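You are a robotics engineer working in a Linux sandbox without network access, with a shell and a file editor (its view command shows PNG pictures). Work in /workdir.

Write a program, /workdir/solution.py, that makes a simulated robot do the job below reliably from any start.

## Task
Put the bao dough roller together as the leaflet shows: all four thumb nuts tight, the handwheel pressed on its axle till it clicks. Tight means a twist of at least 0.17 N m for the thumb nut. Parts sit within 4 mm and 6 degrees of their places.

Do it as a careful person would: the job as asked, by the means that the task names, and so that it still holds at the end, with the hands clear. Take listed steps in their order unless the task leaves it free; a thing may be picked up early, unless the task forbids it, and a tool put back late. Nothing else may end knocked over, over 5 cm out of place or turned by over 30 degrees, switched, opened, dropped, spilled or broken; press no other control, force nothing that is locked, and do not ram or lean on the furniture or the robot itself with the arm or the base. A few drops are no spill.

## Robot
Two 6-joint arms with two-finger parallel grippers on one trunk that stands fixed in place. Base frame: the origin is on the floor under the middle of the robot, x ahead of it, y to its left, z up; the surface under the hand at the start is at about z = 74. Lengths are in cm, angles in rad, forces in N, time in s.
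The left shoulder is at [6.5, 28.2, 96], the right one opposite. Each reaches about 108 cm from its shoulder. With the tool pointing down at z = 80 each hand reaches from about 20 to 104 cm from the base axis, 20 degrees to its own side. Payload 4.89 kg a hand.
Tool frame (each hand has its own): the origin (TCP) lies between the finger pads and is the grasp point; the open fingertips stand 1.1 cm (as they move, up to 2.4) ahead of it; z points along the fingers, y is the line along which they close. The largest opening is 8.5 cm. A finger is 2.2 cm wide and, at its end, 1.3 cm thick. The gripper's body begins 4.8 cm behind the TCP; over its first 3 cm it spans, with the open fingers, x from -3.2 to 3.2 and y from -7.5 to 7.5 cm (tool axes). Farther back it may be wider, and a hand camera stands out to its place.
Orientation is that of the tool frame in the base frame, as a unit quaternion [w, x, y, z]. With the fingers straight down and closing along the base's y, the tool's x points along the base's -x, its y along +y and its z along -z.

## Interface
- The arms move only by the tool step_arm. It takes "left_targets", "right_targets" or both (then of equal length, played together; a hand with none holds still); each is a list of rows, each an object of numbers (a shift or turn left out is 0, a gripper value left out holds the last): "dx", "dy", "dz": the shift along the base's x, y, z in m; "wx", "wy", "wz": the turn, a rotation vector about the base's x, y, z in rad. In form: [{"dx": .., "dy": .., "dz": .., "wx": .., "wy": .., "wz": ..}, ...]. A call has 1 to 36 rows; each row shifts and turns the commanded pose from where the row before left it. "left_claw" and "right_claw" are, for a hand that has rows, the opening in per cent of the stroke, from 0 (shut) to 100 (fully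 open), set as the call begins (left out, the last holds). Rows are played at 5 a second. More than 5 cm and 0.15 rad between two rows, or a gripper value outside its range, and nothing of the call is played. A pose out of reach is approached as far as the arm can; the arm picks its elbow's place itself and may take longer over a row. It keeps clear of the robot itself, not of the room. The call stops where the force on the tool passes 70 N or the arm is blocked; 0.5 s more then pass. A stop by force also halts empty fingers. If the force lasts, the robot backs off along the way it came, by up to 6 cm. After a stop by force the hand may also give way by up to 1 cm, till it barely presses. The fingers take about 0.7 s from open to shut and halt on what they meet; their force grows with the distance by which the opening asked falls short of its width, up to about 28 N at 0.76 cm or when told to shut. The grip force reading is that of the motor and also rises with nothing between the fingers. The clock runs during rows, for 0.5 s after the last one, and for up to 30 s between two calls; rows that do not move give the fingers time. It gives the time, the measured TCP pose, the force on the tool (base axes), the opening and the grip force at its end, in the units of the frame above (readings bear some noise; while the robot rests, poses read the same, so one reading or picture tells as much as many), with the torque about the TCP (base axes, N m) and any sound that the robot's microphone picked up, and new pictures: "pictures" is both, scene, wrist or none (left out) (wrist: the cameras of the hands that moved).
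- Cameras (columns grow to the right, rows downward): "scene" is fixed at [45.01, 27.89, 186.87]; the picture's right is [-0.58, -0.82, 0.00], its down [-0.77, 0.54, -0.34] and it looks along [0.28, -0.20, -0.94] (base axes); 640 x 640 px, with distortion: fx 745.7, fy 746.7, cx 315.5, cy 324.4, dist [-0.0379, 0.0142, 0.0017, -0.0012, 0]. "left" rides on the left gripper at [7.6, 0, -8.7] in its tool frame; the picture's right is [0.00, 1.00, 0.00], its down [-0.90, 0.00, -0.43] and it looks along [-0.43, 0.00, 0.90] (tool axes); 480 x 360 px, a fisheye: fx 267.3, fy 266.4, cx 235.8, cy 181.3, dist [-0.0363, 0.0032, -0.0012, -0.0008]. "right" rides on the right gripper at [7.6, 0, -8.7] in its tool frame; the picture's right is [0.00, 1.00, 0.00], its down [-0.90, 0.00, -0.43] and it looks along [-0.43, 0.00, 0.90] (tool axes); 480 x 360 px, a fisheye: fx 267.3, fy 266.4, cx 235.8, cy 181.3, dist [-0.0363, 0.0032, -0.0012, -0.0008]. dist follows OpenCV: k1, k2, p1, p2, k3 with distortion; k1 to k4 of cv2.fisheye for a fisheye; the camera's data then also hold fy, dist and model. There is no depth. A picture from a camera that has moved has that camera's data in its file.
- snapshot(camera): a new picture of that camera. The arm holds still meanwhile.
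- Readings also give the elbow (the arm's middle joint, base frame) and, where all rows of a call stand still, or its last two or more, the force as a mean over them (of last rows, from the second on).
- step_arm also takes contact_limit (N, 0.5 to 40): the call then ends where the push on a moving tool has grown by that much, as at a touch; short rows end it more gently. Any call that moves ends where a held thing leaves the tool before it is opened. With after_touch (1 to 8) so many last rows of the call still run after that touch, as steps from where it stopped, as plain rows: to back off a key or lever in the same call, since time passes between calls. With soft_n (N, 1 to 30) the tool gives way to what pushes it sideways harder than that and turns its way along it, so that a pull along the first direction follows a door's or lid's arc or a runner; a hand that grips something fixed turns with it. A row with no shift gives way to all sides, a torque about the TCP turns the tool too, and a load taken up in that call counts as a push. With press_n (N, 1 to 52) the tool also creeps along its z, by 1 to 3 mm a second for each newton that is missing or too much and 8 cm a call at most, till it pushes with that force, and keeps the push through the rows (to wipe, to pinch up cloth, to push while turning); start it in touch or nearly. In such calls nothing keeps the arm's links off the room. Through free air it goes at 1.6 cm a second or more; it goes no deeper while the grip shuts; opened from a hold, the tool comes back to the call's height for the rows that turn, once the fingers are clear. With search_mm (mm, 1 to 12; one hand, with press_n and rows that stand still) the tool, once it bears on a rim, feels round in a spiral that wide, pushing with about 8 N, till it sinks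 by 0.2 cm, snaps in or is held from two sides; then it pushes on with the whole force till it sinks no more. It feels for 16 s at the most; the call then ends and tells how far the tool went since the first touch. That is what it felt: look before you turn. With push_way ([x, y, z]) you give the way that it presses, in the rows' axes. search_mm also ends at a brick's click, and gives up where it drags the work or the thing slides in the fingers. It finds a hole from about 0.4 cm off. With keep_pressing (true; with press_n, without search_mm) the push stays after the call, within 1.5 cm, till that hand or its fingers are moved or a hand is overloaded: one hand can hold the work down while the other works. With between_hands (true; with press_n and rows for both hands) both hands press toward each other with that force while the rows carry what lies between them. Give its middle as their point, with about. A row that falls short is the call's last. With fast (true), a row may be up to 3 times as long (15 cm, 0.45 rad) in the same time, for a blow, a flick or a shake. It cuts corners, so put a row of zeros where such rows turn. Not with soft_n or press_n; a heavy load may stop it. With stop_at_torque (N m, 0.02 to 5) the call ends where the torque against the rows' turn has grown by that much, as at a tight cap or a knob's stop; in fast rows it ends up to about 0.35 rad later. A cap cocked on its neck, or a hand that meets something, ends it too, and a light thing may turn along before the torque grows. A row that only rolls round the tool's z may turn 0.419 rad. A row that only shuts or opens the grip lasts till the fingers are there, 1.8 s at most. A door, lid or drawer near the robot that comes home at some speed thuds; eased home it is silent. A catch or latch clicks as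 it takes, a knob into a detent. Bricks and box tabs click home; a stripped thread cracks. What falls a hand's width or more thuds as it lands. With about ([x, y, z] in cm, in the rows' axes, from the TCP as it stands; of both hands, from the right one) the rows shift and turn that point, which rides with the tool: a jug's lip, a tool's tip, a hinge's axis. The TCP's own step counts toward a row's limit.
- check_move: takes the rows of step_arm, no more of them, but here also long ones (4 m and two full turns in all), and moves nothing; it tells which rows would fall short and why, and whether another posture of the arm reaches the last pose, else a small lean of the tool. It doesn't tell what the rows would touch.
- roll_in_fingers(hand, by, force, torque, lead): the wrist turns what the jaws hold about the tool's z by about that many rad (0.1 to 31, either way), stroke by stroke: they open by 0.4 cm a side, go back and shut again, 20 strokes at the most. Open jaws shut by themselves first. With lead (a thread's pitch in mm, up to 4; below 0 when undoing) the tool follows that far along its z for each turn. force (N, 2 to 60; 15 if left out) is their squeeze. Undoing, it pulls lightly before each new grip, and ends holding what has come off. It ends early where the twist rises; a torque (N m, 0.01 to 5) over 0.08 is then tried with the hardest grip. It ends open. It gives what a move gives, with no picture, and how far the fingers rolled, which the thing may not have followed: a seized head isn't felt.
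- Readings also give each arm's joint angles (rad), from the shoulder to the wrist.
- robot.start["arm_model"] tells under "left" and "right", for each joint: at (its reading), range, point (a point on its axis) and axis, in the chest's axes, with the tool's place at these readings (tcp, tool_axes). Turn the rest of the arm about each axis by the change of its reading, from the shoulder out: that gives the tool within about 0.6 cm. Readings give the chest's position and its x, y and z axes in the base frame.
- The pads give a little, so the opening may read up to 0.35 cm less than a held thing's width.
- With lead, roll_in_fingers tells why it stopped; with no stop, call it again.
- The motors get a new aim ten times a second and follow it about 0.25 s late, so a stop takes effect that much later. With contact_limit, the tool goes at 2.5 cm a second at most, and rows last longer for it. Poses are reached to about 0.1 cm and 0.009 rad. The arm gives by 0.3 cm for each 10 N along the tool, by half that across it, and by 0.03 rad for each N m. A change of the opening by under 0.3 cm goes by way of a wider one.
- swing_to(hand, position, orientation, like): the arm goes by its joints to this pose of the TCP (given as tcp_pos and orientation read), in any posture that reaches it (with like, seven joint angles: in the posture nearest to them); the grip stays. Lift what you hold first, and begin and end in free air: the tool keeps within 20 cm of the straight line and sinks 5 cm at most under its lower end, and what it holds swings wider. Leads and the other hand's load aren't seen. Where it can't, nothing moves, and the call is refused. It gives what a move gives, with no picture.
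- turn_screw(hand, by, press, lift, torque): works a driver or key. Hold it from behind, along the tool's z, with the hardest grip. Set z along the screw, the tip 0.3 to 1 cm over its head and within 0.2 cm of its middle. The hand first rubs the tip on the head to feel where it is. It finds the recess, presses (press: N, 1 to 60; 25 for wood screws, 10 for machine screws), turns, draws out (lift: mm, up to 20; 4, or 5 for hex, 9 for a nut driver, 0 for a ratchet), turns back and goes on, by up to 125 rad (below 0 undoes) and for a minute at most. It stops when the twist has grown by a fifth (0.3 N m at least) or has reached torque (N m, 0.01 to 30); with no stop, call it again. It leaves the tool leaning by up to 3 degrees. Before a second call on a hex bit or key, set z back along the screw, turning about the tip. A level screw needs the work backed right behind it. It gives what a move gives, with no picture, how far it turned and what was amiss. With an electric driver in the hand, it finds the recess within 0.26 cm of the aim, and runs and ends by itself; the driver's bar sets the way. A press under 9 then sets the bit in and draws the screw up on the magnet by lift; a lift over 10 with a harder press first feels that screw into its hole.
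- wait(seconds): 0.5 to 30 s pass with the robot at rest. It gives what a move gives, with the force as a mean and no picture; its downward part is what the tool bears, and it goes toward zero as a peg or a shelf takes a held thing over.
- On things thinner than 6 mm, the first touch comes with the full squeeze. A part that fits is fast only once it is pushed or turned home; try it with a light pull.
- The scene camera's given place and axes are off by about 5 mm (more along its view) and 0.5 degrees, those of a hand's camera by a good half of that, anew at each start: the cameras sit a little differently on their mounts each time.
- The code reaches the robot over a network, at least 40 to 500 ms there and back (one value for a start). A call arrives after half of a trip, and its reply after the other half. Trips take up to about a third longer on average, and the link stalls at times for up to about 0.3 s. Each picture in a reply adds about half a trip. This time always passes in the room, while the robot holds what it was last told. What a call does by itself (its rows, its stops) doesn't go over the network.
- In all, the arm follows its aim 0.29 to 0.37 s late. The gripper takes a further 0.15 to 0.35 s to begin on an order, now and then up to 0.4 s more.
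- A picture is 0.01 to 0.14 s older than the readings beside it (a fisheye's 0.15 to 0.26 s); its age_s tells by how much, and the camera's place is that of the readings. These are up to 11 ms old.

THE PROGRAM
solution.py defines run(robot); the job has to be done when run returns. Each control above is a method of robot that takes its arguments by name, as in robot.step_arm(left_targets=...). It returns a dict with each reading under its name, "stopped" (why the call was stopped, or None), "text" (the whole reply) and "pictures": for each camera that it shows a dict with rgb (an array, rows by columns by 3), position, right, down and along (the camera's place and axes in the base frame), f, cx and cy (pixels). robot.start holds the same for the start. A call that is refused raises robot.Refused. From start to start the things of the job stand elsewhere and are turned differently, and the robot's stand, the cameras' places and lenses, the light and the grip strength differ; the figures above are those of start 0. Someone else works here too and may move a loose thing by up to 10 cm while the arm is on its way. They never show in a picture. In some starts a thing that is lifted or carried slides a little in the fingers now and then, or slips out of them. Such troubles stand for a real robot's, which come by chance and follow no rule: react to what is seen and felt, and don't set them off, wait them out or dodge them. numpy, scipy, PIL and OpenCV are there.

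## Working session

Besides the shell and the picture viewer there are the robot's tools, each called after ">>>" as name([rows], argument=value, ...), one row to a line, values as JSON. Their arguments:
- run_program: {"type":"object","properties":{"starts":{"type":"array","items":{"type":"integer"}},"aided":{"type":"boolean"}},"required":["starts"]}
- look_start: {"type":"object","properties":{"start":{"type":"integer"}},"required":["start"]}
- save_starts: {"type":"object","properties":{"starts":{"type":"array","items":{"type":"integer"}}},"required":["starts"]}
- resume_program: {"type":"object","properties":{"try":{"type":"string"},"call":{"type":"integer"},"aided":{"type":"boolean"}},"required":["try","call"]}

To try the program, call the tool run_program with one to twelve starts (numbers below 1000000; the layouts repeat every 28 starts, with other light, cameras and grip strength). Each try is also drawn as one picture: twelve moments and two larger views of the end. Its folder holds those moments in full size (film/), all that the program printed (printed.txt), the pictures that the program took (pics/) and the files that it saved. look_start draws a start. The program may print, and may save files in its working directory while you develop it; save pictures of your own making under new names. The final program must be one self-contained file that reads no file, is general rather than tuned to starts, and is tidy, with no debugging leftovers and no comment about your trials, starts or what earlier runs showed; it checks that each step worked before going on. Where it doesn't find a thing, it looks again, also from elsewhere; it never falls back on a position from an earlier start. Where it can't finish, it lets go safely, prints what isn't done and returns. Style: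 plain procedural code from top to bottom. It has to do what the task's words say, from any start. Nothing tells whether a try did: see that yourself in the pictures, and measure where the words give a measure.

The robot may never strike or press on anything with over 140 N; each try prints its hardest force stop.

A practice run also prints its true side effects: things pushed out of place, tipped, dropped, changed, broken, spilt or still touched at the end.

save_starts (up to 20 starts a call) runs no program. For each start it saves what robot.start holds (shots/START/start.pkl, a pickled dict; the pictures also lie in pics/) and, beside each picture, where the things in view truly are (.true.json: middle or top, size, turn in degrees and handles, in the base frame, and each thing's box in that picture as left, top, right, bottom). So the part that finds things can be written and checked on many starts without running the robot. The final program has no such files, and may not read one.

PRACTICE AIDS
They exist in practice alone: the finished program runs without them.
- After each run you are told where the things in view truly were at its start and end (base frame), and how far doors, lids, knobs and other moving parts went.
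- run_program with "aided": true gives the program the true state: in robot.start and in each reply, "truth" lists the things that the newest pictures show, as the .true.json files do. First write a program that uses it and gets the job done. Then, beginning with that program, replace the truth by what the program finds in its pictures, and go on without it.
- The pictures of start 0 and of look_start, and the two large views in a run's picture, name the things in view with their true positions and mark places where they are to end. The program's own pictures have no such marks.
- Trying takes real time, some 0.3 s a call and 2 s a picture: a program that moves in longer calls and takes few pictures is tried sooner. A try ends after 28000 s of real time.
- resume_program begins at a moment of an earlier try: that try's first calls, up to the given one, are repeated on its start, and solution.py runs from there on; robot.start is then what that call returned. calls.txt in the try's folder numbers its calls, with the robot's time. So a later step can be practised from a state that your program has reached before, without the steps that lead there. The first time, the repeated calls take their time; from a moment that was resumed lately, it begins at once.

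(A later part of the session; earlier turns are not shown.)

```bash
cd /workdir; awk '/STEP finger/{n++} /STEP thumb/{exit} n>=1' runs/025_start17/log.txt | cut -c1-200; grep seated runs/025_start*/log.txt | cut -c15-100 | awk '{printf "%s   ", $0; if (NR%2==0) print ""}'
```

```text
[  473.9 c220] STEP finger guard [ 75.153 -23.365  74.   ]
[  473.9 c220]   plan direct right tilt 0 width 1.4 gap 3.2 drop 0.0 seat [74.478  2.026 83.8  ]
[  484.2 c223]     sight finger guard [ 75.133 -23.348  74.   ] off 0.027 support 0.76 err [ 0.03 -0.05  0.  ] tilt 0
[  488.0 c224]     sight finger guard [ 75.15  -23.374  74.   ] off 0.032 support 0.71 err [ 0.05 -0.07  0.  ] tilt 0
[  491.5 c227]     gap 1.41 25.2 [-1.0, -0.7, 0.1]
[  491.5 c227]     sight finger guard [ 75.162 -23.347  74.   ] off 0.03 support 0.74 err [ 0.06 -0.05  0.  ] tilt 0
[  497.5 c230]     in hand [-0.011  0.016  0.049] [ 0.003  0.008 -0.   ] support 0.74 gap 1.41 err [0.03 0.   0.04] tilt 0 prior err [ 0.04 -0.   -0.01] tilt 0
[  502.3 c235]     approached [-0.015  0.01  -0.002] [ 0.003 -0.001  0.004]
[  504.9 c236]     down [-0.044  0.077  0.828] [1.0, -1.1, -0.7]
[  507.0 c237]     down [-0.064 -0.029  0.218] [-1.0, -0.9, 4.7]
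[  511.4 c240]     sight finger guard [74.397  1.991 84.034] off 0.25 support 0.7 err [-0.01 -0.01  0.03] tilt 2
[  511.4 c240]     seated [-0.08  -0.035  0.234] [ 0.024 -0.276  0.123]
0/log.txt:[  159.8 c52]     seated [-0.093  0.445 -0.199] [ 0.58  -0.069 -0.318]   0/log.txt:[  235.7 c83]     seated [-0.084 -0.002  0.149] [ 0.188 -0.007 -0.139]   
0/log.txt:[  270.9 c102]     seated [ 0.113 -0.046 -0.071] [-0.147  2.169 -0.142]   0/log.txt:[  304.7 c122]     seated [ 0.081 -0.034 -0.007] [-0.241 -0.024  0.314]   
0/log.txt:[  342.2 c142]     seated [ 0.109 -0.026  0.027] [-0.218  0.065  0.242]   0/log.txt:[  380.4 c162]     seated [0.052 0.191 0.122] [-0.874  0.054 -0.083]   
0/log.txt:[  419.6 c183]     seated [ 0.003 -0.031  0.007] [ 0.076 -0.372  0.059]   0/log.txt:[  453.7 c203]     seated [-0.044 -0.019  0.035] [ 0.053 -0.242 -0.035]   
0/log.txt:[  491.9 c223]     seated [-0.01   0.133  0.062] [0.392 0.011 0.006]   0/log.txt:[  528.8 c244]     seated [ 0.037  0.027 -0.061] [0.035 0.004 0.023]   
0/log.txt:[  562.0 c264]     seated [ 0.05   0.032 -0.057] [ 0.026  0.068 -0.354]   0/log.txt:[  601.7 c284]     seated [-0.015  0.05   0.054] [0.242 0.29  0.12 ]   
17/log.txt:[  134.3 c37]     seated [0.033 0.144 0.003] [-0.242  0.1   -0.006]   17/log.txt:[  173.6 c57]     seated [ 0.122  0.094 -0.274] [ 0.616 -0.219  0.484]   
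17/log.txt:[  210.4 c77]     seated [-0.05   0.029 -0.014] [-0.014  0.154 -0.443]   17/log.txt:[  245.2 c97]     seated [ 0.065  0.007 -0.004] [-0.18   0.093  0.392]   
17/log.txt:[  288.9 c118]     seated [0.039 0.037 0.145] [ 0.608  0.043 -0.411]   17/log.txt:[  328.9 c139]     seated [-0.021 -0.037  0.056] [ 0.273 -0.198 -0.252]   
17/log.txt:[  365.2 c159]     seated [-0.011 -0.07   0.105] [-0.034 -0.198 -0.111]   17/log.txt:[  404.3 c179]     seated [-0.025 -0.107  0.013] [-0.113 -0.031  0.356]   
17/log.txt:[  440.5 c200]     seated [ 0.02  -0.01  -0.016] [-0.058 -0.035 -0.187]   17/log.txt:[  473.9 c220]     seated [ 0.046 -0.046 -0.018] [ 0.059  0.103 -0.176]   
17/log.txt:[  511.4 c240]     seated [-0.08  -0.035  0.234] [ 0.024 -0.276  0.123]   22/log.txt:[  127.3 c36]     seated [ 0.062 -0.061  0.069] [-0.598  0.119  0.045]   
22/log.txt:[  162.7 c55]     seated [ 0.136 -0.001 -0.272] [0.502 0.421 0.137]   22/log.txt:[  196.5 c75]     seated [ 0.053  0.074 -0.037] [-0.424  0.192 -0.266]   
22/log.txt:[  236.2 c96]     seated [ 0.029 -0.016 -0.013] [ 0.071 -0.045 -0.189]   22/log.txt:[  270.5 c115]     seated [-0.005 -0.049  0.106] [ 0.417 -0.02  -0.014]   
22/log.txt:[  309.1 c136]     seated [0.036 0.017 0.024] [ 0.077 -0.19  -0.288]   22/log.txt:[  345.9 c156]     seated [-0.026  0.044  0.043] [-0.275 -0.202  0.185]   
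22/log.txt:[  384.0 c176]     seated [ 0.002  0.022 -0.006] [-0.355  0.008  0.086]   22/log.txt:[  421.8 c197]     seated [ 0.055 -0.011 -0.076] [ 0.078  0.237 -0.278]   
22/log.txt:[  455.5 c217]     seated [ 0.049  0.009 -0.038] [-0.085  0.092  0.105]   22/log.txt:[  495.2 c237]     seated [-0.032 -0.036  0.017] [-0.15   0.395  0.029]   
5/log.txt:[  161.8 c50]     seated [-0.028  0.045  0.114] [ 0.627 -0.142 -0.011]   5/log.txt:[  197.2 c69]     seated [ 0.012 -0.019 -0.218] [0.336 0.088 0.407]   
5/log.txt:[  235.9 c89]     seated [ 0.083 -0.035 -0.019] [-0.121  0.16   0.457]   5/log.txt:[  275.5 c109]     seated [0.083 0.029 0.037] [ 0.035  0.213 -1.216]   
5/log.txt:[  319.5 c129]     seated [ 0.011 -0.005  0.004] [ 0.156  0.019 -0.201]   5/log.txt:[  360.8 c150]     seated [ 0.001 -0.007  0.079] [-0.193 -0.406  0.181]   
5/log.txt:[  398.0 c170]     seated [ 0.017 -0.069  0.124] [ 0.085 -0.193 -0.43 ]   5/log.txt:[  437.8 c190]     seated [-0.077  0.023  0.024] [ 0.421 -0.057 -0.079]   
5/log.txt:[  478.6 c211]     seated [ 0.031 -0.037 -0.029] [-0.168  0.136 -0.041]   5/log.txt:[  513.9 c231]     seated [ 0.011 -0.008 -0.015] [ 0.211  0.015 -0.339]   
5/log.txt:[  553.6 c251]     seated [-0.007  0.005  0.053] [ 0.294 -0.645  0.049]   
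```

```bash
cd /workdir
ls runs/025_start17/pics | tail -8 | tr '\n' ' '; python3 - <<'E'
import cv2,glob,numpy as np
f=sorted(glob.glob('/workdir/runs/025_start17/pics/*.png'))
ims=[cv2.resize(cv2.imread(x),(640,480),interpolation=cv2.INTER_CUBIC) for x in (f[-1],f[-2],f[-4])]
o=sorted(glob.glob('/workdir/runs/025_start17/o0240*'))[0]
ims.append(cv2.resize(cv2.imread(o),(640,640))[80:560])
cv2.imwrite('tmp/a.png',np.vstack([np.hstack(ims[:2]),np.hstack(ims[2:])]))
E
```

```text
493_right.json 493_right.png 501_right.json 501_right.png 504_right.json 504_right.png 505_right.json 505_right.png 
```

View /workdir/tmp/a.png

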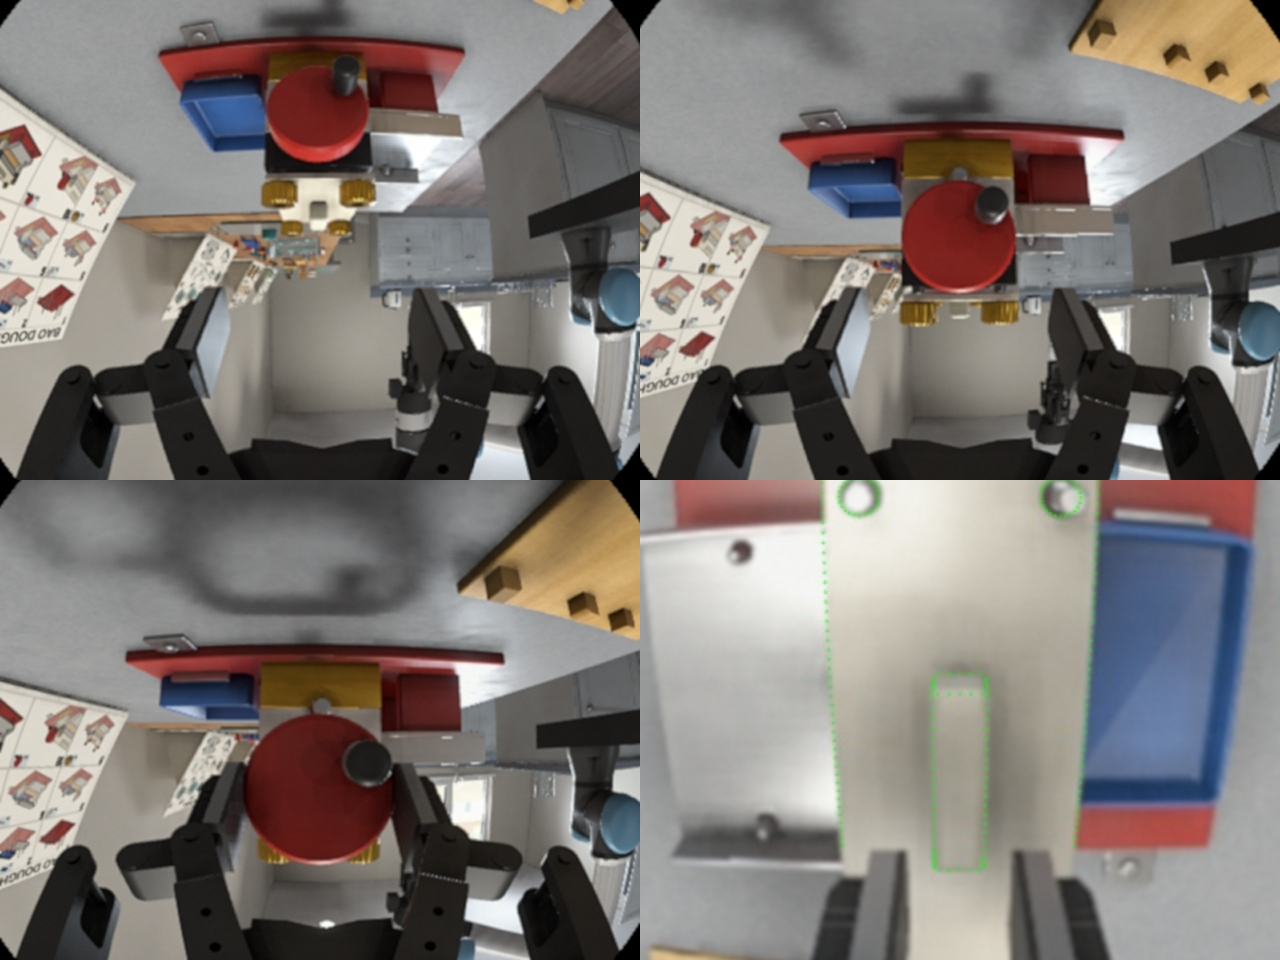

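```bash
cd /workdir; wc -l src/*; cat tmp/build.py; cat tmp/devlib.py
```

```text
  146 src/a_geom.py
  118 src/b_parts.py
  133 src/c2_find.py
  156 src/c_vision.py
   88 src/d_motion.py
  172 src/e_plan.py
  124 src/f_look.py
  262 src/g_act.py
 1199 total
import sys,glob,re
# usage: build.py [final] [last=N] [resume=path] [extra=file]
opt=dict(a.split('=') if '=' in a else (a,1) for a in sys.argv[1:])
files=['a_geom','b_parts','c_vision','c2_find','d_motion','e_plan','f_look','g_act']
src=[open(f'/workdir/src/{f}.py').read() for f in files]
if 'final' in opt:
    text=''.join(l for l in ''.join(src).splitlines(True) if not l.rstrip().endswith('#dev'))
else:
    text=src[0]+'\n'+open('/workdir/tmp/devlib.py').read()+f"\nRESUME={opt.get('resume')!r}\ndev.last={opt.get('last')}\n"+''.join(src[1:])
    if 'extra' in opt: text+='\n'+open(opt['extra']).read()
open('/workdir/solution.py','w').write(text)
compile(text,'solution.py','exec')
print(len(text.splitlines()),'lines')
import pickle, time, types, sys
np.set_printoptions(precision=3, suppress=True, linewidth=200)
dev = types.SimpleNamespace(level=1, n=0, t0=time.time(), lines=[])
def _log(*a, level=1):
    t = state.get("reading", {}).get("t", 0) if "state" in globals() else 0
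    with open("log.txt", "a") as f:
        print(f"[{t:7.1f} c{dev.n}]", *a, file=f)
dev.log = _log
def _draw(view, bodies, s=3, others=(), crop=True, size=None, gamma=0.8):
    im = cv2.resize((255 * (view['rgb'] / 255.) ** gamma).astype(np.uint8), None, fx=s, fy=s, interpolation=cv2.INTER_CUBIC)
    allp = []
    for shape, pose in bodies:
        e = visible_edges(view, shape, pose, others)
        if not len(e): continue
        px = (project(view, carry(pose, e[:, :3])) + 0.5) * s - 0.5; allp.append(px)
        for p in px: cv2.circle(im, (int(p[0] * 8), int(p[1] * 8)), 8, (0, 255, 0), -1, cv2.LINE_AA, 3)
    if crop and allp:
        a = np.vstack(allp); c = (a.min(0) + a.max(0)) / 2; r = (a.max(0) - a.min(0)).max() / 2 + 20 * s
        im = cv2.getRectSubPix(im, (int(2 * r), int(2 * r)), (float(c[0]), float(c[1])))
    if size: im = cv2.resize(im, (size, size) if crop else (size, size * 3 // 4), interpolation=cv2.INTER_AREA)
    return im
dev.draw = _draw
def _sheet(ims, path, cols=4):
    h = max(i.shape[0] for i in ims); w = max(i.shape[1] for i in ims)
    M = np.zeros((h * ((len(ims) + cols - 1) // cols), w * cols, 3), np.uint8)
    for k, i in enumerate(ims): M[(k // cols) * h:(k // cols) * h + i.shape[0], (k % cols) * w:(k % cols) * w + i.shape[1]] = i
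    cv2.imwrite(path, M[:, :, ::-1])
dev.sheet = _sheet
dev.views = []
dev.tiles = []
dev.last = None
def _truth_pose(q):
    n = q['name']; yaw = np.radians(q['yaw']); c = np.array(q['centre'])
    return c
def _err(t):
    T = state["reading"].get("truth") or []
    T = [q for q in T if q["name"] == t["name"]]
    if not T: return ""
    h = {"dough tray": 1.1, "feed shelf": 1.0, "brass block": 1.3, "white block": 2, "black block": 1.2, "wooden roller": 1.8,
         "steel roller": 1.8, "finger guard": 1.0, "thumb nut": 0.7, "handwheel": 2.1}[t["name"]]
    c = carry(t["pose"], [0, -1.2 * (t["name"] == "steel roller"), h])
    q = min(T, key=lambda q: length(c - q["centre"]))
    return f"err {(c - q['centre']).round(2)} tilt {q['tilt']}"
dev.err = _err
def _overlay(view, shape, pose, text):
    light = {k: v for k, v in view.items() if k not in ("image", "clear")}
    pickle.dump((light, shape["name"], pose, text, [(t["name"], t["pose"]) for t in others(shape)]), open(f"v{dev.n:04d}_{len(dev.tiles):03d}.pkl", "wb"))
    im = _draw(view, [(shape, pose)], s=3, size=320)
    cv2.putText(im, f"c{dev.n} {text}", (3, 14), 0, 0.5, (255, 0, 255), 1, cv2.LINE_AA)
    cv2.imwrite(f"o{dev.n:04d}_{len(dev.tiles):03d}.jpg", im[:, :, ::-1]); dev.tiles.append(0)
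dev.overlay = _overlay
def _plan(kind, p):
    if p is None: return dev.log("  plan", kind, None)
    dev.log("  plan", kind, p["hand"], "tilt", round(np.degrees(p["grip"]["tilt"])), "width", p["grip"]["width"], "gap", round(p["gap"], 1), "drop", round(p.get("drop", 0), 1), "seat", p["seat"][:3, 3])
dev.plan = _plan
dev.k = 0
def _save(step):
    keep = {k: v for k, v in state.items() if k not in ("robot", "reading", "things")}
    keep["things"] = [{k: v for k, v in t.items() if k not in ("solids", "edges")} for t in state["things"]]
    pickle.dump((dev.k, dev.n, keep), open(f"state{dev.k:02d}_c{dev.n}.pkl", "wb")); dev.k += 1
dev.save = _save
def _resume():
    if not RESUME: return None
    dev.k, dev.n, keep = pickle.load(open(RESUME, "rb"))
    keep["things"] = [{**SHAPES[t["name"]], **t} for t in keep["things"]]
    state.update(keep)
    for hand in SIDE:
        if length(state["aim"][hand][:3, 3] - tool(hand)[:3, 3]) > 0.5:
            dev.log("RESUME MISMATCH", hand, state["aim"][hand][:3, 3], tool(hand)[:3, 3])
            state["aim"][hand] = tool(hand)
    return dev.k
dev.resume = _resume

dev.lead = 2.0
def _text(*a):
    r = state["reading"]
    skip = ("chest", "truth", "t:", "left_joint", "right_joint", "left_elbow", "right_elbow", "left_orient", "right_orient")
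    dev.log("    TEXT", *a, " | ".join(l for l in r["text"].splitlines() if not l.startswith(skip))[:900])
dev.text = _text
```

```bash
cd /workdir; cat src/a_geom.py src/b_parts.py src/c_vision.py
```

```text
from functools import cache
from itertools import islice, product

import cv2
import numpy as np
from scipy.spatial.transform import Rotation

X, Y, Z = np.eye(3)


# ---------------------------------------------------------------- poses (4 x 4, cm)

def shift(*p):
    T = np.eye(4)
    T[:3, 3] = np.ravel(p)
    return T


def turn(vector):
    T = np.eye(4)
    T[:3, :3] = cv2.Rodrigues(np.array(vector, float))[0]
    return T


def inv(T):
    return np.linalg.inv(T)


def carry(T, points):
    return np.asarray(points, float) @ T[:3, :3].T + T[:3, 3]


def rotvec(T):
    return Rotation.from_matrix(T[:3, :3]).as_rotvec()


def nudge(step):
    """The pose of a small shift (step[:3]) and turn (step[3:])."""
    return shift(step[:3]) @ turn(step[3:])


def length(v):
    return np.linalg.norm(v, axis=-1)


def unit(v):
    return v / (length(v)[..., None] + 1e-12)


def wrap(angle):
    return (angle + np.pi) % (2 * np.pi) - np.pi


# ---------------------------------------------------------------- shapes

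# An edge sample is a point, a direction and a kind: plain, a crease that may be faint, or rounded off.
CREASE, ROUNDED = np.eye(7)[6], 2 * np.eye(7)[6]


def box(centre, size):
    return np.array(centre, float), np.array(size, float) / 2, None


def rod(centre, axis, diameter, long):
    half = np.full(3, diameter / 2)
    half[axis] = long / 2
    return np.array(centre, float), half, axis


def line(a, b, spacing=0.25):
    a, b = np.array(a, float), np.array(b, float)
    n = max(1, int(length(b - a) / spacing + 0.37))
    points = a + np.outer((np.arange(n) + 0.5) / n, b - a)
    return np.hstack([points, np.tile(unit(b - a), (n, 1)), np.zeros((n, 1))])


def ring(centre, axis, diameter, n=24):
    angle = np.arange(n)[:, None] * 2 * np.pi / n
    a, b = np.delete(np.eye(3), axis, 0)
    points = centre + diameter / 2 * (np.cos(angle) * a + np.sin(angle) * b)
    return np.hstack([points, np.cos(angle) * b - np.sin(angle) * a, np.zeros((n, 1))])


def rims(solid, spacing=0.25):
    """The sharp edges of a box or a rod."""
    centre, half, axis = solid
    edges = []
    if axis is None:
        for k in range(3):
            a, b, c = np.roll(np.diag(half), k, 0)
            edges += [line(centre + s * b + t * c - a, centre + s * b + t * c + a, spacing)
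                      for s in (-1, 1) for t in (-1, 1)]
    else:
        along, diameter = half[axis] * np.eye(3)[axis], 2 * half[axis - 1]
        edges = [ring(centre + s * along, axis, diameter, int(10 * diameter + 6.37)) for s in (-1, 1)]
    return np.vstack(edges) + CREASE


def rectangle(centre, size):
    corners = [centre + np.array([s * size[0], t * size[1], 0]) / 2 for s, t in ((-1, -1), (1, -1), (1, 1), (-1, 1))]
    return np.vstack([line(corners[k - 1], corners[k]) for k in range(4)])


def outline(shape, eye):
    """All edge samples of a shape, with the flanks of its rods as seen from the eye."""
    edges = [shape["edges"]]
    for centre, half, axis in shape["solids"]:
        if axis is not None:
            along, radius = np.eye(3)[axis], half[axis - 1]
            toward = (eye - centre) * (1 - along)
            if length(toward) > 1.5 * radius:
                sine = radius / length(toward)
                for side in (-1, 1):
                    flank = centre + radius * (sine * unit(toward)
                                               + side * np.sqrt(1 - sine ** 2) * np.cross(along, unit(toward)))
                    edges.append(line(flank - half * along, flank + half * along))
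    return np.vstack(edges)


def hidden(solids, points, eye, grow=-0.03):
    """Which of the points the solids hide from the eye."""
    ray = eye - points + 1e-9
    out = np.zeros(len(points), bool)
    for centre, half, axis in solids:
        q, half = points - centre, half + grow
        t1, t2 = (-half - q) / ray, (half - q) / ray
        enter, leave = np.minimum(t1, t2).max(1), np.maximum(t1, t2).min(1)
        if axis is not None:
            flat_q, flat_ray = np.delete(q, axis, 1), np.delete(ray, axis, 1)
            a, b = (flat_ray ** 2).sum(1), (flat_q * flat_ray).sum(1)
            root = np.sqrt(np.maximum(b * b - a * ((flat_q ** 2).sum(1) - half[axis - 1] ** 2), 0))
            enter, leave = np.maximum(enter, (-b - root) / a), np.minimum(leave, (-b + root) / a)
        out |= (leave > np.maximum(enter, 0)) & (enter < 1)
    return out


def distance(solids, points):
    """Each point's distance from the nearest of the solids; 0 inside."""
    columns = points.reshape(-1, 3).T.copy()
    nearest = np.full(columns.shape[1], np.inf)
    for centre, half, axis in solids:
        q = np.abs(columns - centre[:, None])
        if axis is not None:
            q[axis - 1], q[axis - 2] = np.hypot(q[axis - 1], q[axis - 2]), 0
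        nearest = np.minimum(nearest, (np.maximum(q - half[:, None], 0) ** 2).sum(0))
    return np.sqrt(nearest).reshape(points.shape[:-1])


# ---------------------------------------------------------------- the gripper

# The hand camera's pose in the tool's frame by its drawing; the true one is measured at each start.
MOUNT = nudge(np.array([7.63, 0, -8.68, -0.3487, -0.3487, 1.5415]))


def tip_length(gap):
    """How far the fingertips stand ahead of the TCP at this opening."""
    return np.interp(gap, [0, 1.2, 2.45, 3.83, 5.52, 6.83, 8.52], [2.38, 2.43, 2.40, 2.28, 2.02, 1.67, 1.08])


def fingers(gap):
    tip = tip_length(gap)
    return [solid for side in (-1, 1) for solid in (box((0, side * (gap / 2 + 0.375), tip - 0.3), (2.2, 0.75, 0.6)),
                                                    box((0, side * (gap / 2 + 0.65), tip - 2.45), (2.2, 1.3, 3.7)),
                                                    box((0, side * (gap / 2 + 1.5), tip - 5.0), (3, 3, 2)))]


def blinds(gap):
    """What of the gripper stands in its own camera's view."""
    return fingers(gap) + [box((0, 0, -7.1), (4.4, 8, 4.6))] + [box((0, y, -6.3), (2.8, 1.6, 5.8)) for y in (-6.7, 6.7)]


@cache
def hand_shape(gap):
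    """The fingers with their links, the gripper's body, the camera with its bracket, and the wrist."""
    end = np.interp(gap, [1, 3.4, 7.3], [0.4, 1.0, 2.7])
    solids = fingers(gap) + [box((0, side * (gap / 2 + 2.95), -end - 3), (1.8, 1.6, 6)) for side in (-1, 1)]
    solids += [box((0, 0, -6.4), (6.4, 10, 3.2)), box((8.05, 0, -9.95), (3.5, 3.6, 3.3)),
               box((0.5, 0, -10.3), (12, 3.6, 4)), box((0, 0, -17), (7.6, 7.6, 18))]
    return solids, np.vstack([rims(solid, 0.5)[:, :3] for solid in solids])


# ---------------------------------------------------------------- the things
# Each is drawn as it sits in the finished roller, with its origin under its middle:
# x runs from the feed shelf to the dough tray, y to the left, z up.

TABLE = 74.0
STUDS = [(u, v) for v in (7, -7) for u in (-2.4, 2.4)]
STUD_TOP = 11.6


def shape_of(colour, solids, marks=(), plain=None):
    """solids make up the body; the edges are those of the first plain of them and the marks."""
    return {"colour": colour, "solids": solids, "edges": np.vstack([*map(rims, solids[:plain]), *marks])}


def base_shape():
    plate = box((0.3, 0, 0.5), (22.6, 17.6, 0.5))
    posts = [box((-7.1, v, 2.65), (4.1, 1.05, 3.8)) for v in (-5, 5)]
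    pins = [rod((-7.1, v, 5.25), 2, 0.55, 1.3) for v in (-5, 5)]
    studs = [rod((u, v, 6.1), 2, 0.77, 10.7) for u, v in STUDS]
    rails = [((7.48, s * 5.93, 1.5), (3.8, 0.34)) for s in (-1, 1)]
    rails += [((7.48 + s * 3.69, 0, 1.5), (0.34, 7)) for s in (-1, 1)]
    tabs = [((8, s * 9.9, 0.37), (2.3, 2.05)) for s in (-1, 1)]
    low = [box((c[0], c[1], c[2] / 2), (*size, c[2])) for c, size in rails + tabs]
    marks = [rectangle(*r) for r in rails + tabs] + [ring((u, v, STUD_TOP), 2, 0.6, 12) for u, v in STUDS]
    return shape_of("red", [plate] + posts + pins + studs + low, marks, plain=3)


def block_shape(colour, height, grooves):
    """grooves: the heights of the faces that have a half-round bearing."""
    marks = [ring((u, 0, z), 2, 0.95) for u in (-2.4, 2.4) for z in (0, height)]
    for z in grooves:
        marks += [line((u, -0.8, z), (u, 0.8, z), 0.2) for u in (-0.5, 0.5)]
        for v in (-0.8, 0.8):
            arc = ring((0, v, z), 1, 1.0)
            marks.append(arc[(arc[:, 2] > 0.1) & (arc[:, 2] < height - 0.1)])
    shape = shape_of(colour, [box((0, 0, height / 2), (6.6, 1.6, height))], marks)
    edges = shape["edges"]
    cut = (np.abs(edges[:, 0]) < 0.5) & (edges[:, 6] > 0) & np.isin(edges[:, 2].round(2), grooves)
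    return {**shape, "edges": edges[~cut]}


def tray_shape():
    """Its corners are round, so only the straight parts of its edges are drawn."""
    solids, marks = [box((0, 0, 0.2), (5.6, 10, 0.2))], []
    for s in (-1, 1):
        solids += [box((s * 3.14, 0, 1.27), (0.28, 10.5, 1.8)), box((0, s * 5.34, 1.27), (6.1, 0.28, 1.8))]
        for inset, z, kind in ((0.02, 0.37, ROUNDED), (0.02, 2.17, ROUNDED), (0.3, 2.17, CREASE)):
            marks += [line((s * (3.3 - inset), -4.9, z), (s * (3.3 - inset), 4.9, z)) + kind,
                      line((-2.7, s * (5.5 - inset), z), (2.7, s * (5.5 - inset), z)) + kind]
    return shape_of("blue", solids, marks, plain=0)


def roller_solids(right_end, x=0.0, z=1.8):
    return [rod((x, 0, z), 1, 3.6, 11.8), rod((x, (8.2 - right_end) / 2, z), 1, 0.98, 8.2 + right_end)]


REST = box((0, 0, 0.25), (11.6, 13.8, 0.5))
SHAPES = {
    "base": base_shape(),
    "leaflet": shape_of("pale", [box((14.85, 0, -0.1), (29.7, 42, 0.2))]),
    "full rest": shape_of("wood", [REST] + roller_solids(8.2, -3.3, 2.3) + roller_solids(10.6, 3.3, 2.3)),
    "rest": shape_of("wood", [REST] + [box((0, v, 0.9), (11, 1.0, 0.9)) for v in (-4.8, 4.8)], plain=1),
    "dough tray": tray_shape(),
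    "feed shelf": shape_of("grey", [box((0, 0, 0.2), (7.2, 12, 0.4))]
                           + [box((0, v, 1), (7.2, 0.3, 2)) for v in (-5.85, 5.85)],
                           [ring((0, v, z), 2, 0.75) for v in (-5, 5) for z in (0, 0.4)]),
    "brass block": block_shape("gold", 2.6, [2.6]),
    "white block": block_shape("pale", 4.0, [0, 4.0]),
    "black block": block_shape("dark", 2.4, [0]),
    "wooden roller": shape_of("wood", roller_solids(8.2)),
    "steel roller": shape_of("grey", roller_solids(10.6)),
    "finger guard": shape_of("pale", [box((0, 0, 0.2), (6.6, 16, 0.4)), box((0, 0, 1.15), (1.3, 4.9, 1.5))],
                             [ring((u, v, z), 2, 0.96) for u, v in STUDS for z in (0, 0.4)]),
    "thumb nut": shape_of("gold", [rod((0, 0, 0.7), 2, 2.1, 1.3)], [ring((0, 0, z), 2, 0.8) for z in (0, 1.4)]),
    "handwheel": shape_of("red", [rod((0, 0, 0.85), 2, 5.6, 1.6), rod((1.75, 0, 2.9), 2, 1.36, 2.5)]),
}

# The ways in which a part may lie, other than upright on the table alone.
LIES = {"wooden roller": [np.eye(4), shift(0, 0, 0.5)], "steel roller": [np.eye(4), shift(0, 0, 0.5)]}


def thing_at(name, pose):
    return {**SHAPES[name], "name": name, "pose": pose, "fitted": False}


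# ---------------------------------------------------------------- pictures

def make_view(picture, tool_pose, mount, gap):
    """A hand camera's picture with the camera's pose and with what the fingers leave clear of it."""
    view = {"image": cv2.GaussianBlur(picture["rgb"].astype(np.float32), (0, 0), 0.6),
            "focal": np.array([picture["f"], picture["fy"]]), "centre": np.array([picture["cx"], picture["cy"]]),
            "dist": picture["dist"], "pose": tool_pose @ mount, "tool": tool_pose, "fingers": blinds(gap)}
    view["rgb"] = picture["rgb"]  #dev
    height, width = view["image"].shape[:2]
    clear = in_picture(view, np.stack(np.meshgrid(np.arange(width), np.arange(height)), -1)).astype(np.uint8)
    for centre, half, _ in view["fingers"]:
        rim = carry(tool_pose, rims((centre, half + 0.15, None), 1.0)[:, :3])
        cv2.fillConvexPoly(clear, cv2.convexHull(project(view, rim).astype(np.int32)), 0)
    view["clear"] = clear.astype(np.float32)
    pixels = view["image"][clear > 0][::7]
    view["table colour"] = np.median(pixels[np.ptp(pixels, axis=1) < 0.3 * pixels.max(1)], axis=0)
    return view


def project(view, points):
    """Pixels of base-frame points in a hand camera's fisheye picture."""
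    p = (points - view["pose"][:3, 3]) @ view["pose"][:3, :3]
    radius = np.hypot(p[..., 0], p[..., 1]) + 1e-9
    angle = np.minimum(np.arctan2(radius, p[..., 2]), 1.4)
    bent = angle * np.polyval([*view["dist"][::-1], 1], angle ** 2) / radius
    return p[..., :2] * bent[..., None] * view["focal"] + view["centre"]


def sample(image, pixels):
    """The image at pixels of the shape (rows, columns, 2)."""
    return cv2.remap(image, pixels.astype(np.float32), None, cv2.INTER_LINEAR, borderMode=cv2.BORDER_REPLICATE)


def in_picture(view, pixels):
    height, width = view["image"].shape[:2]
    inside = (pixels > 4).all(-1) & (pixels < [width - 5, height - 5]).all(-1)
    return inside & (length(pixels - view["centre"]) < view["focal"][0])


def in_sight(view, points, others):
    """Which points lie in the picture, behind neither the fingers nor the other things."""
    eye = view["pose"][:3, 3]
    seen = in_picture(view, project(view, points))
    for solids, pose, grow in [(view["fingers"], view["tool"], 0.08)] + [(t["solids"], t["pose"], 0) for t in others]:
        back = inv(pose)
        seen &= ~hidden(solids, carry(back, points), carry(back, eye), grow)
    return seen


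def visible_edges(view, shape, pose, others):
    """The shape's edge samples that the view should show, without creases that are round or crowd a contour."""
    eye = carry(inv(pose), view["pose"][:3, 3])
    edges = outline(shape, eye)
    edges = edges[~hidden(shape["solids"], edges[:, :3], eye)]
    edges = edges[in_sight(view, carry(pose, edges[:, :3]), others)]
    points = edges[:, :3]
    crease = edges[:, 6] > 0
    crease &= hidden(shape["solids"], points, points + 0.4 * unit(points - eye), -0.005)
    pixels = project(view, carry(pose, points))
    along = unit(project(view, carry(pose, points + 0.01 * edges[:, 3:6])) - pixels)
    crowded = ((length(pixels[crease, None] - pixels[~crease]) < 4.5)
               & (np.abs(along[crease] @ along[~crease].T) > 0.9)).any(1)
    return np.delete(edges, np.flatnonzero(crease)[crowded | (edges[crease, 6] > 1)], 0)


def edge_profiles(view, edges, pose, reach):
    """Look across each edge sample, up to reach pixels, for the picture's edges.

    Gives the samples' points, how their pixel moves across the edge with the point,
    and for each half pixel across the contrast of an edge that lies there, and its exact offset.
    """
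    points = carry(pose, edges[:, :3])
    pixels = project(view, points)
    slope = np.stack([project(view, points + 0.01 * a) - pixels for a in (X, Y, Z)], -1) / 0.01
    along = unit(np.einsum("nij,nj->ni", slope, edges[:, 3:6] @ pose[:3, :3].T))
    across = along[:, ::-1] * [1, -1]
    steps = np.arange(-reach - 0.5, reach + 0.6, 0.5)
    probe = pixels[:, None] + steps[:, None] * across[:, None]
    change = [sum(sample(view["image"], probe + s * along[:, None] + d * across[:, None]) for s in (-1, 0, 1))
              for d in (-0.6, 0.6)]
    contrast = length(change[1] - change[0]) / (change[0].mean((1, 2))[:, None] + 90)
    before, top, after = contrast[:, :-2], contrast[:, 1:-1], contrast[:, 2:]
    offsets = steps[1:-1] + 0.25 * np.clip((after - before) / (2 * top - before - after + 1e-9), -1, 1)
    return points, np.einsum("ni,nij->nj", across, slope), top * ((top >= before) & (top > after)), offsets


def strength_of(contrast):
    return np.clip((contrast - 0.02) / 0.06, 0, 1)


def match_edges(view, edges, pose, reach):
    """As edge_profiles, but with only the likeliest edge of each sample: its offset and its strength from 0 to 1."""
    points, slope, contrast, offsets = edge_profiles(view, edges, pose, reach)
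    best = np.arange(len(points)), (contrast * np.exp(-(offsets / reach) ** 2)).argmax(1)
    return points, slope, offsets[best], strength_of(contrast[best])


def leverage(pose, points, slope):
    """How the matched edges move in the picture as the pose shifts along and turns about its own axes."""
    slope = slope @ pose[:3, :3]
    return np.hstack([slope, np.cross(carry(inv(pose), points), slope)])


def solve(J, offset, strength, reach, stiffness, moved):
    """The step that best explains the offsets, wrong matches aside, and the share of edges that it explains."""
    step = np.zeros(J.shape[1])
    for _ in range(4):
        weighted = J.T * strength / (1 + ((offset - J @ step) / (0.25 * reach)) ** 2) ** 2 / reach
        step = np.linalg.solve(weighted @ J + np.diag(stiffness), weighted @ offset - stiffness * moved)
    return step, float(np.mean(strength * np.exp(-(offset - J @ step) ** 2)))


def scan(J, contrast, leeway):
    """Of many steps within the leeway, the one that puts most edge samples on edges."""
    merit = strength_of(contrast) + np.minimum(contrast, 0.3)
    middle, rows = merit.shape[1] // 2, np.arange(len(J))
    merit = np.max([np.roll(merit, k, 1) * np.exp(-(k / 3) ** 2) for k in range(-4, 5)], 0)
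    merit[:, [0, -1]] = 0
    draws = np.random.default_rng(0).normal(size=(3, 1500, 6))
    best = np.zeros((1, 6))
    for draw, spread in zip(draws, (1, 0.25, 0.1)):
        tried = np.vstack([best, best[np.arange(len(draw)) % len(best)] + spread * draw])
        cells = np.clip(2 * (tried * leeway) @ J.T + middle + 0.5, 0, 2 * middle).astype(int)
        best = tried[np.argsort(0.01 * length(tried * (leeway > 1e-4)) ** 2 - merit[rows, cells].mean(1))[:30]]
    return best[0] * leeway


def fit(shape, pose, views, leeway, others=(), axes=None):
    """Move the pose till the shape's edges lie on those of the pictures.

    leeway: how far it may move along and about each of the axes (a frame; level and at its origin if left out).
    Gives the pose and the share of its edges that were found.
    """
    start = shift(pose[:3, 3]) if axes is None else axes
    frame, own, leeway = start, inv(start) @ pose, np.array(leeway) + 1e-5
    for k, reach in enumerate((30, 4, 3, 2, 2, 2)):
        pose = frame @ own
        if k < 2:
            edges = [visible_edges(view, shape, pose, others) for view in views]
        if sum(len(e) for e in edges) < 12:
            return pose, 0.0
        if k == 0:
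            every = sum(len(e) for e in edges) // 500 + 1
            found = [edge_profiles(view, e[::every], pose, reach) for view, e in zip(views, edges) if len(e)]
            points, slope, contrast, _ = map(np.concatenate, zip(*found))
            step = scan(leverage(frame, points, slope), contrast, leeway)
        else:
            found = [match_edges(view, e, pose, reach) for view, e in zip(views, edges) if len(e)]
            points, slope, offset, strength = map(np.concatenate, zip(*found))
            moved = inv(start) @ frame
            step, support = solve(leverage(frame, points, slope), offset, strength, reach, leeway ** -2,
                                  np.r_[moved[:3, 3], rotvec(moved)])
        frame = frame @ nudge(step)
    return frame @ own, support
```

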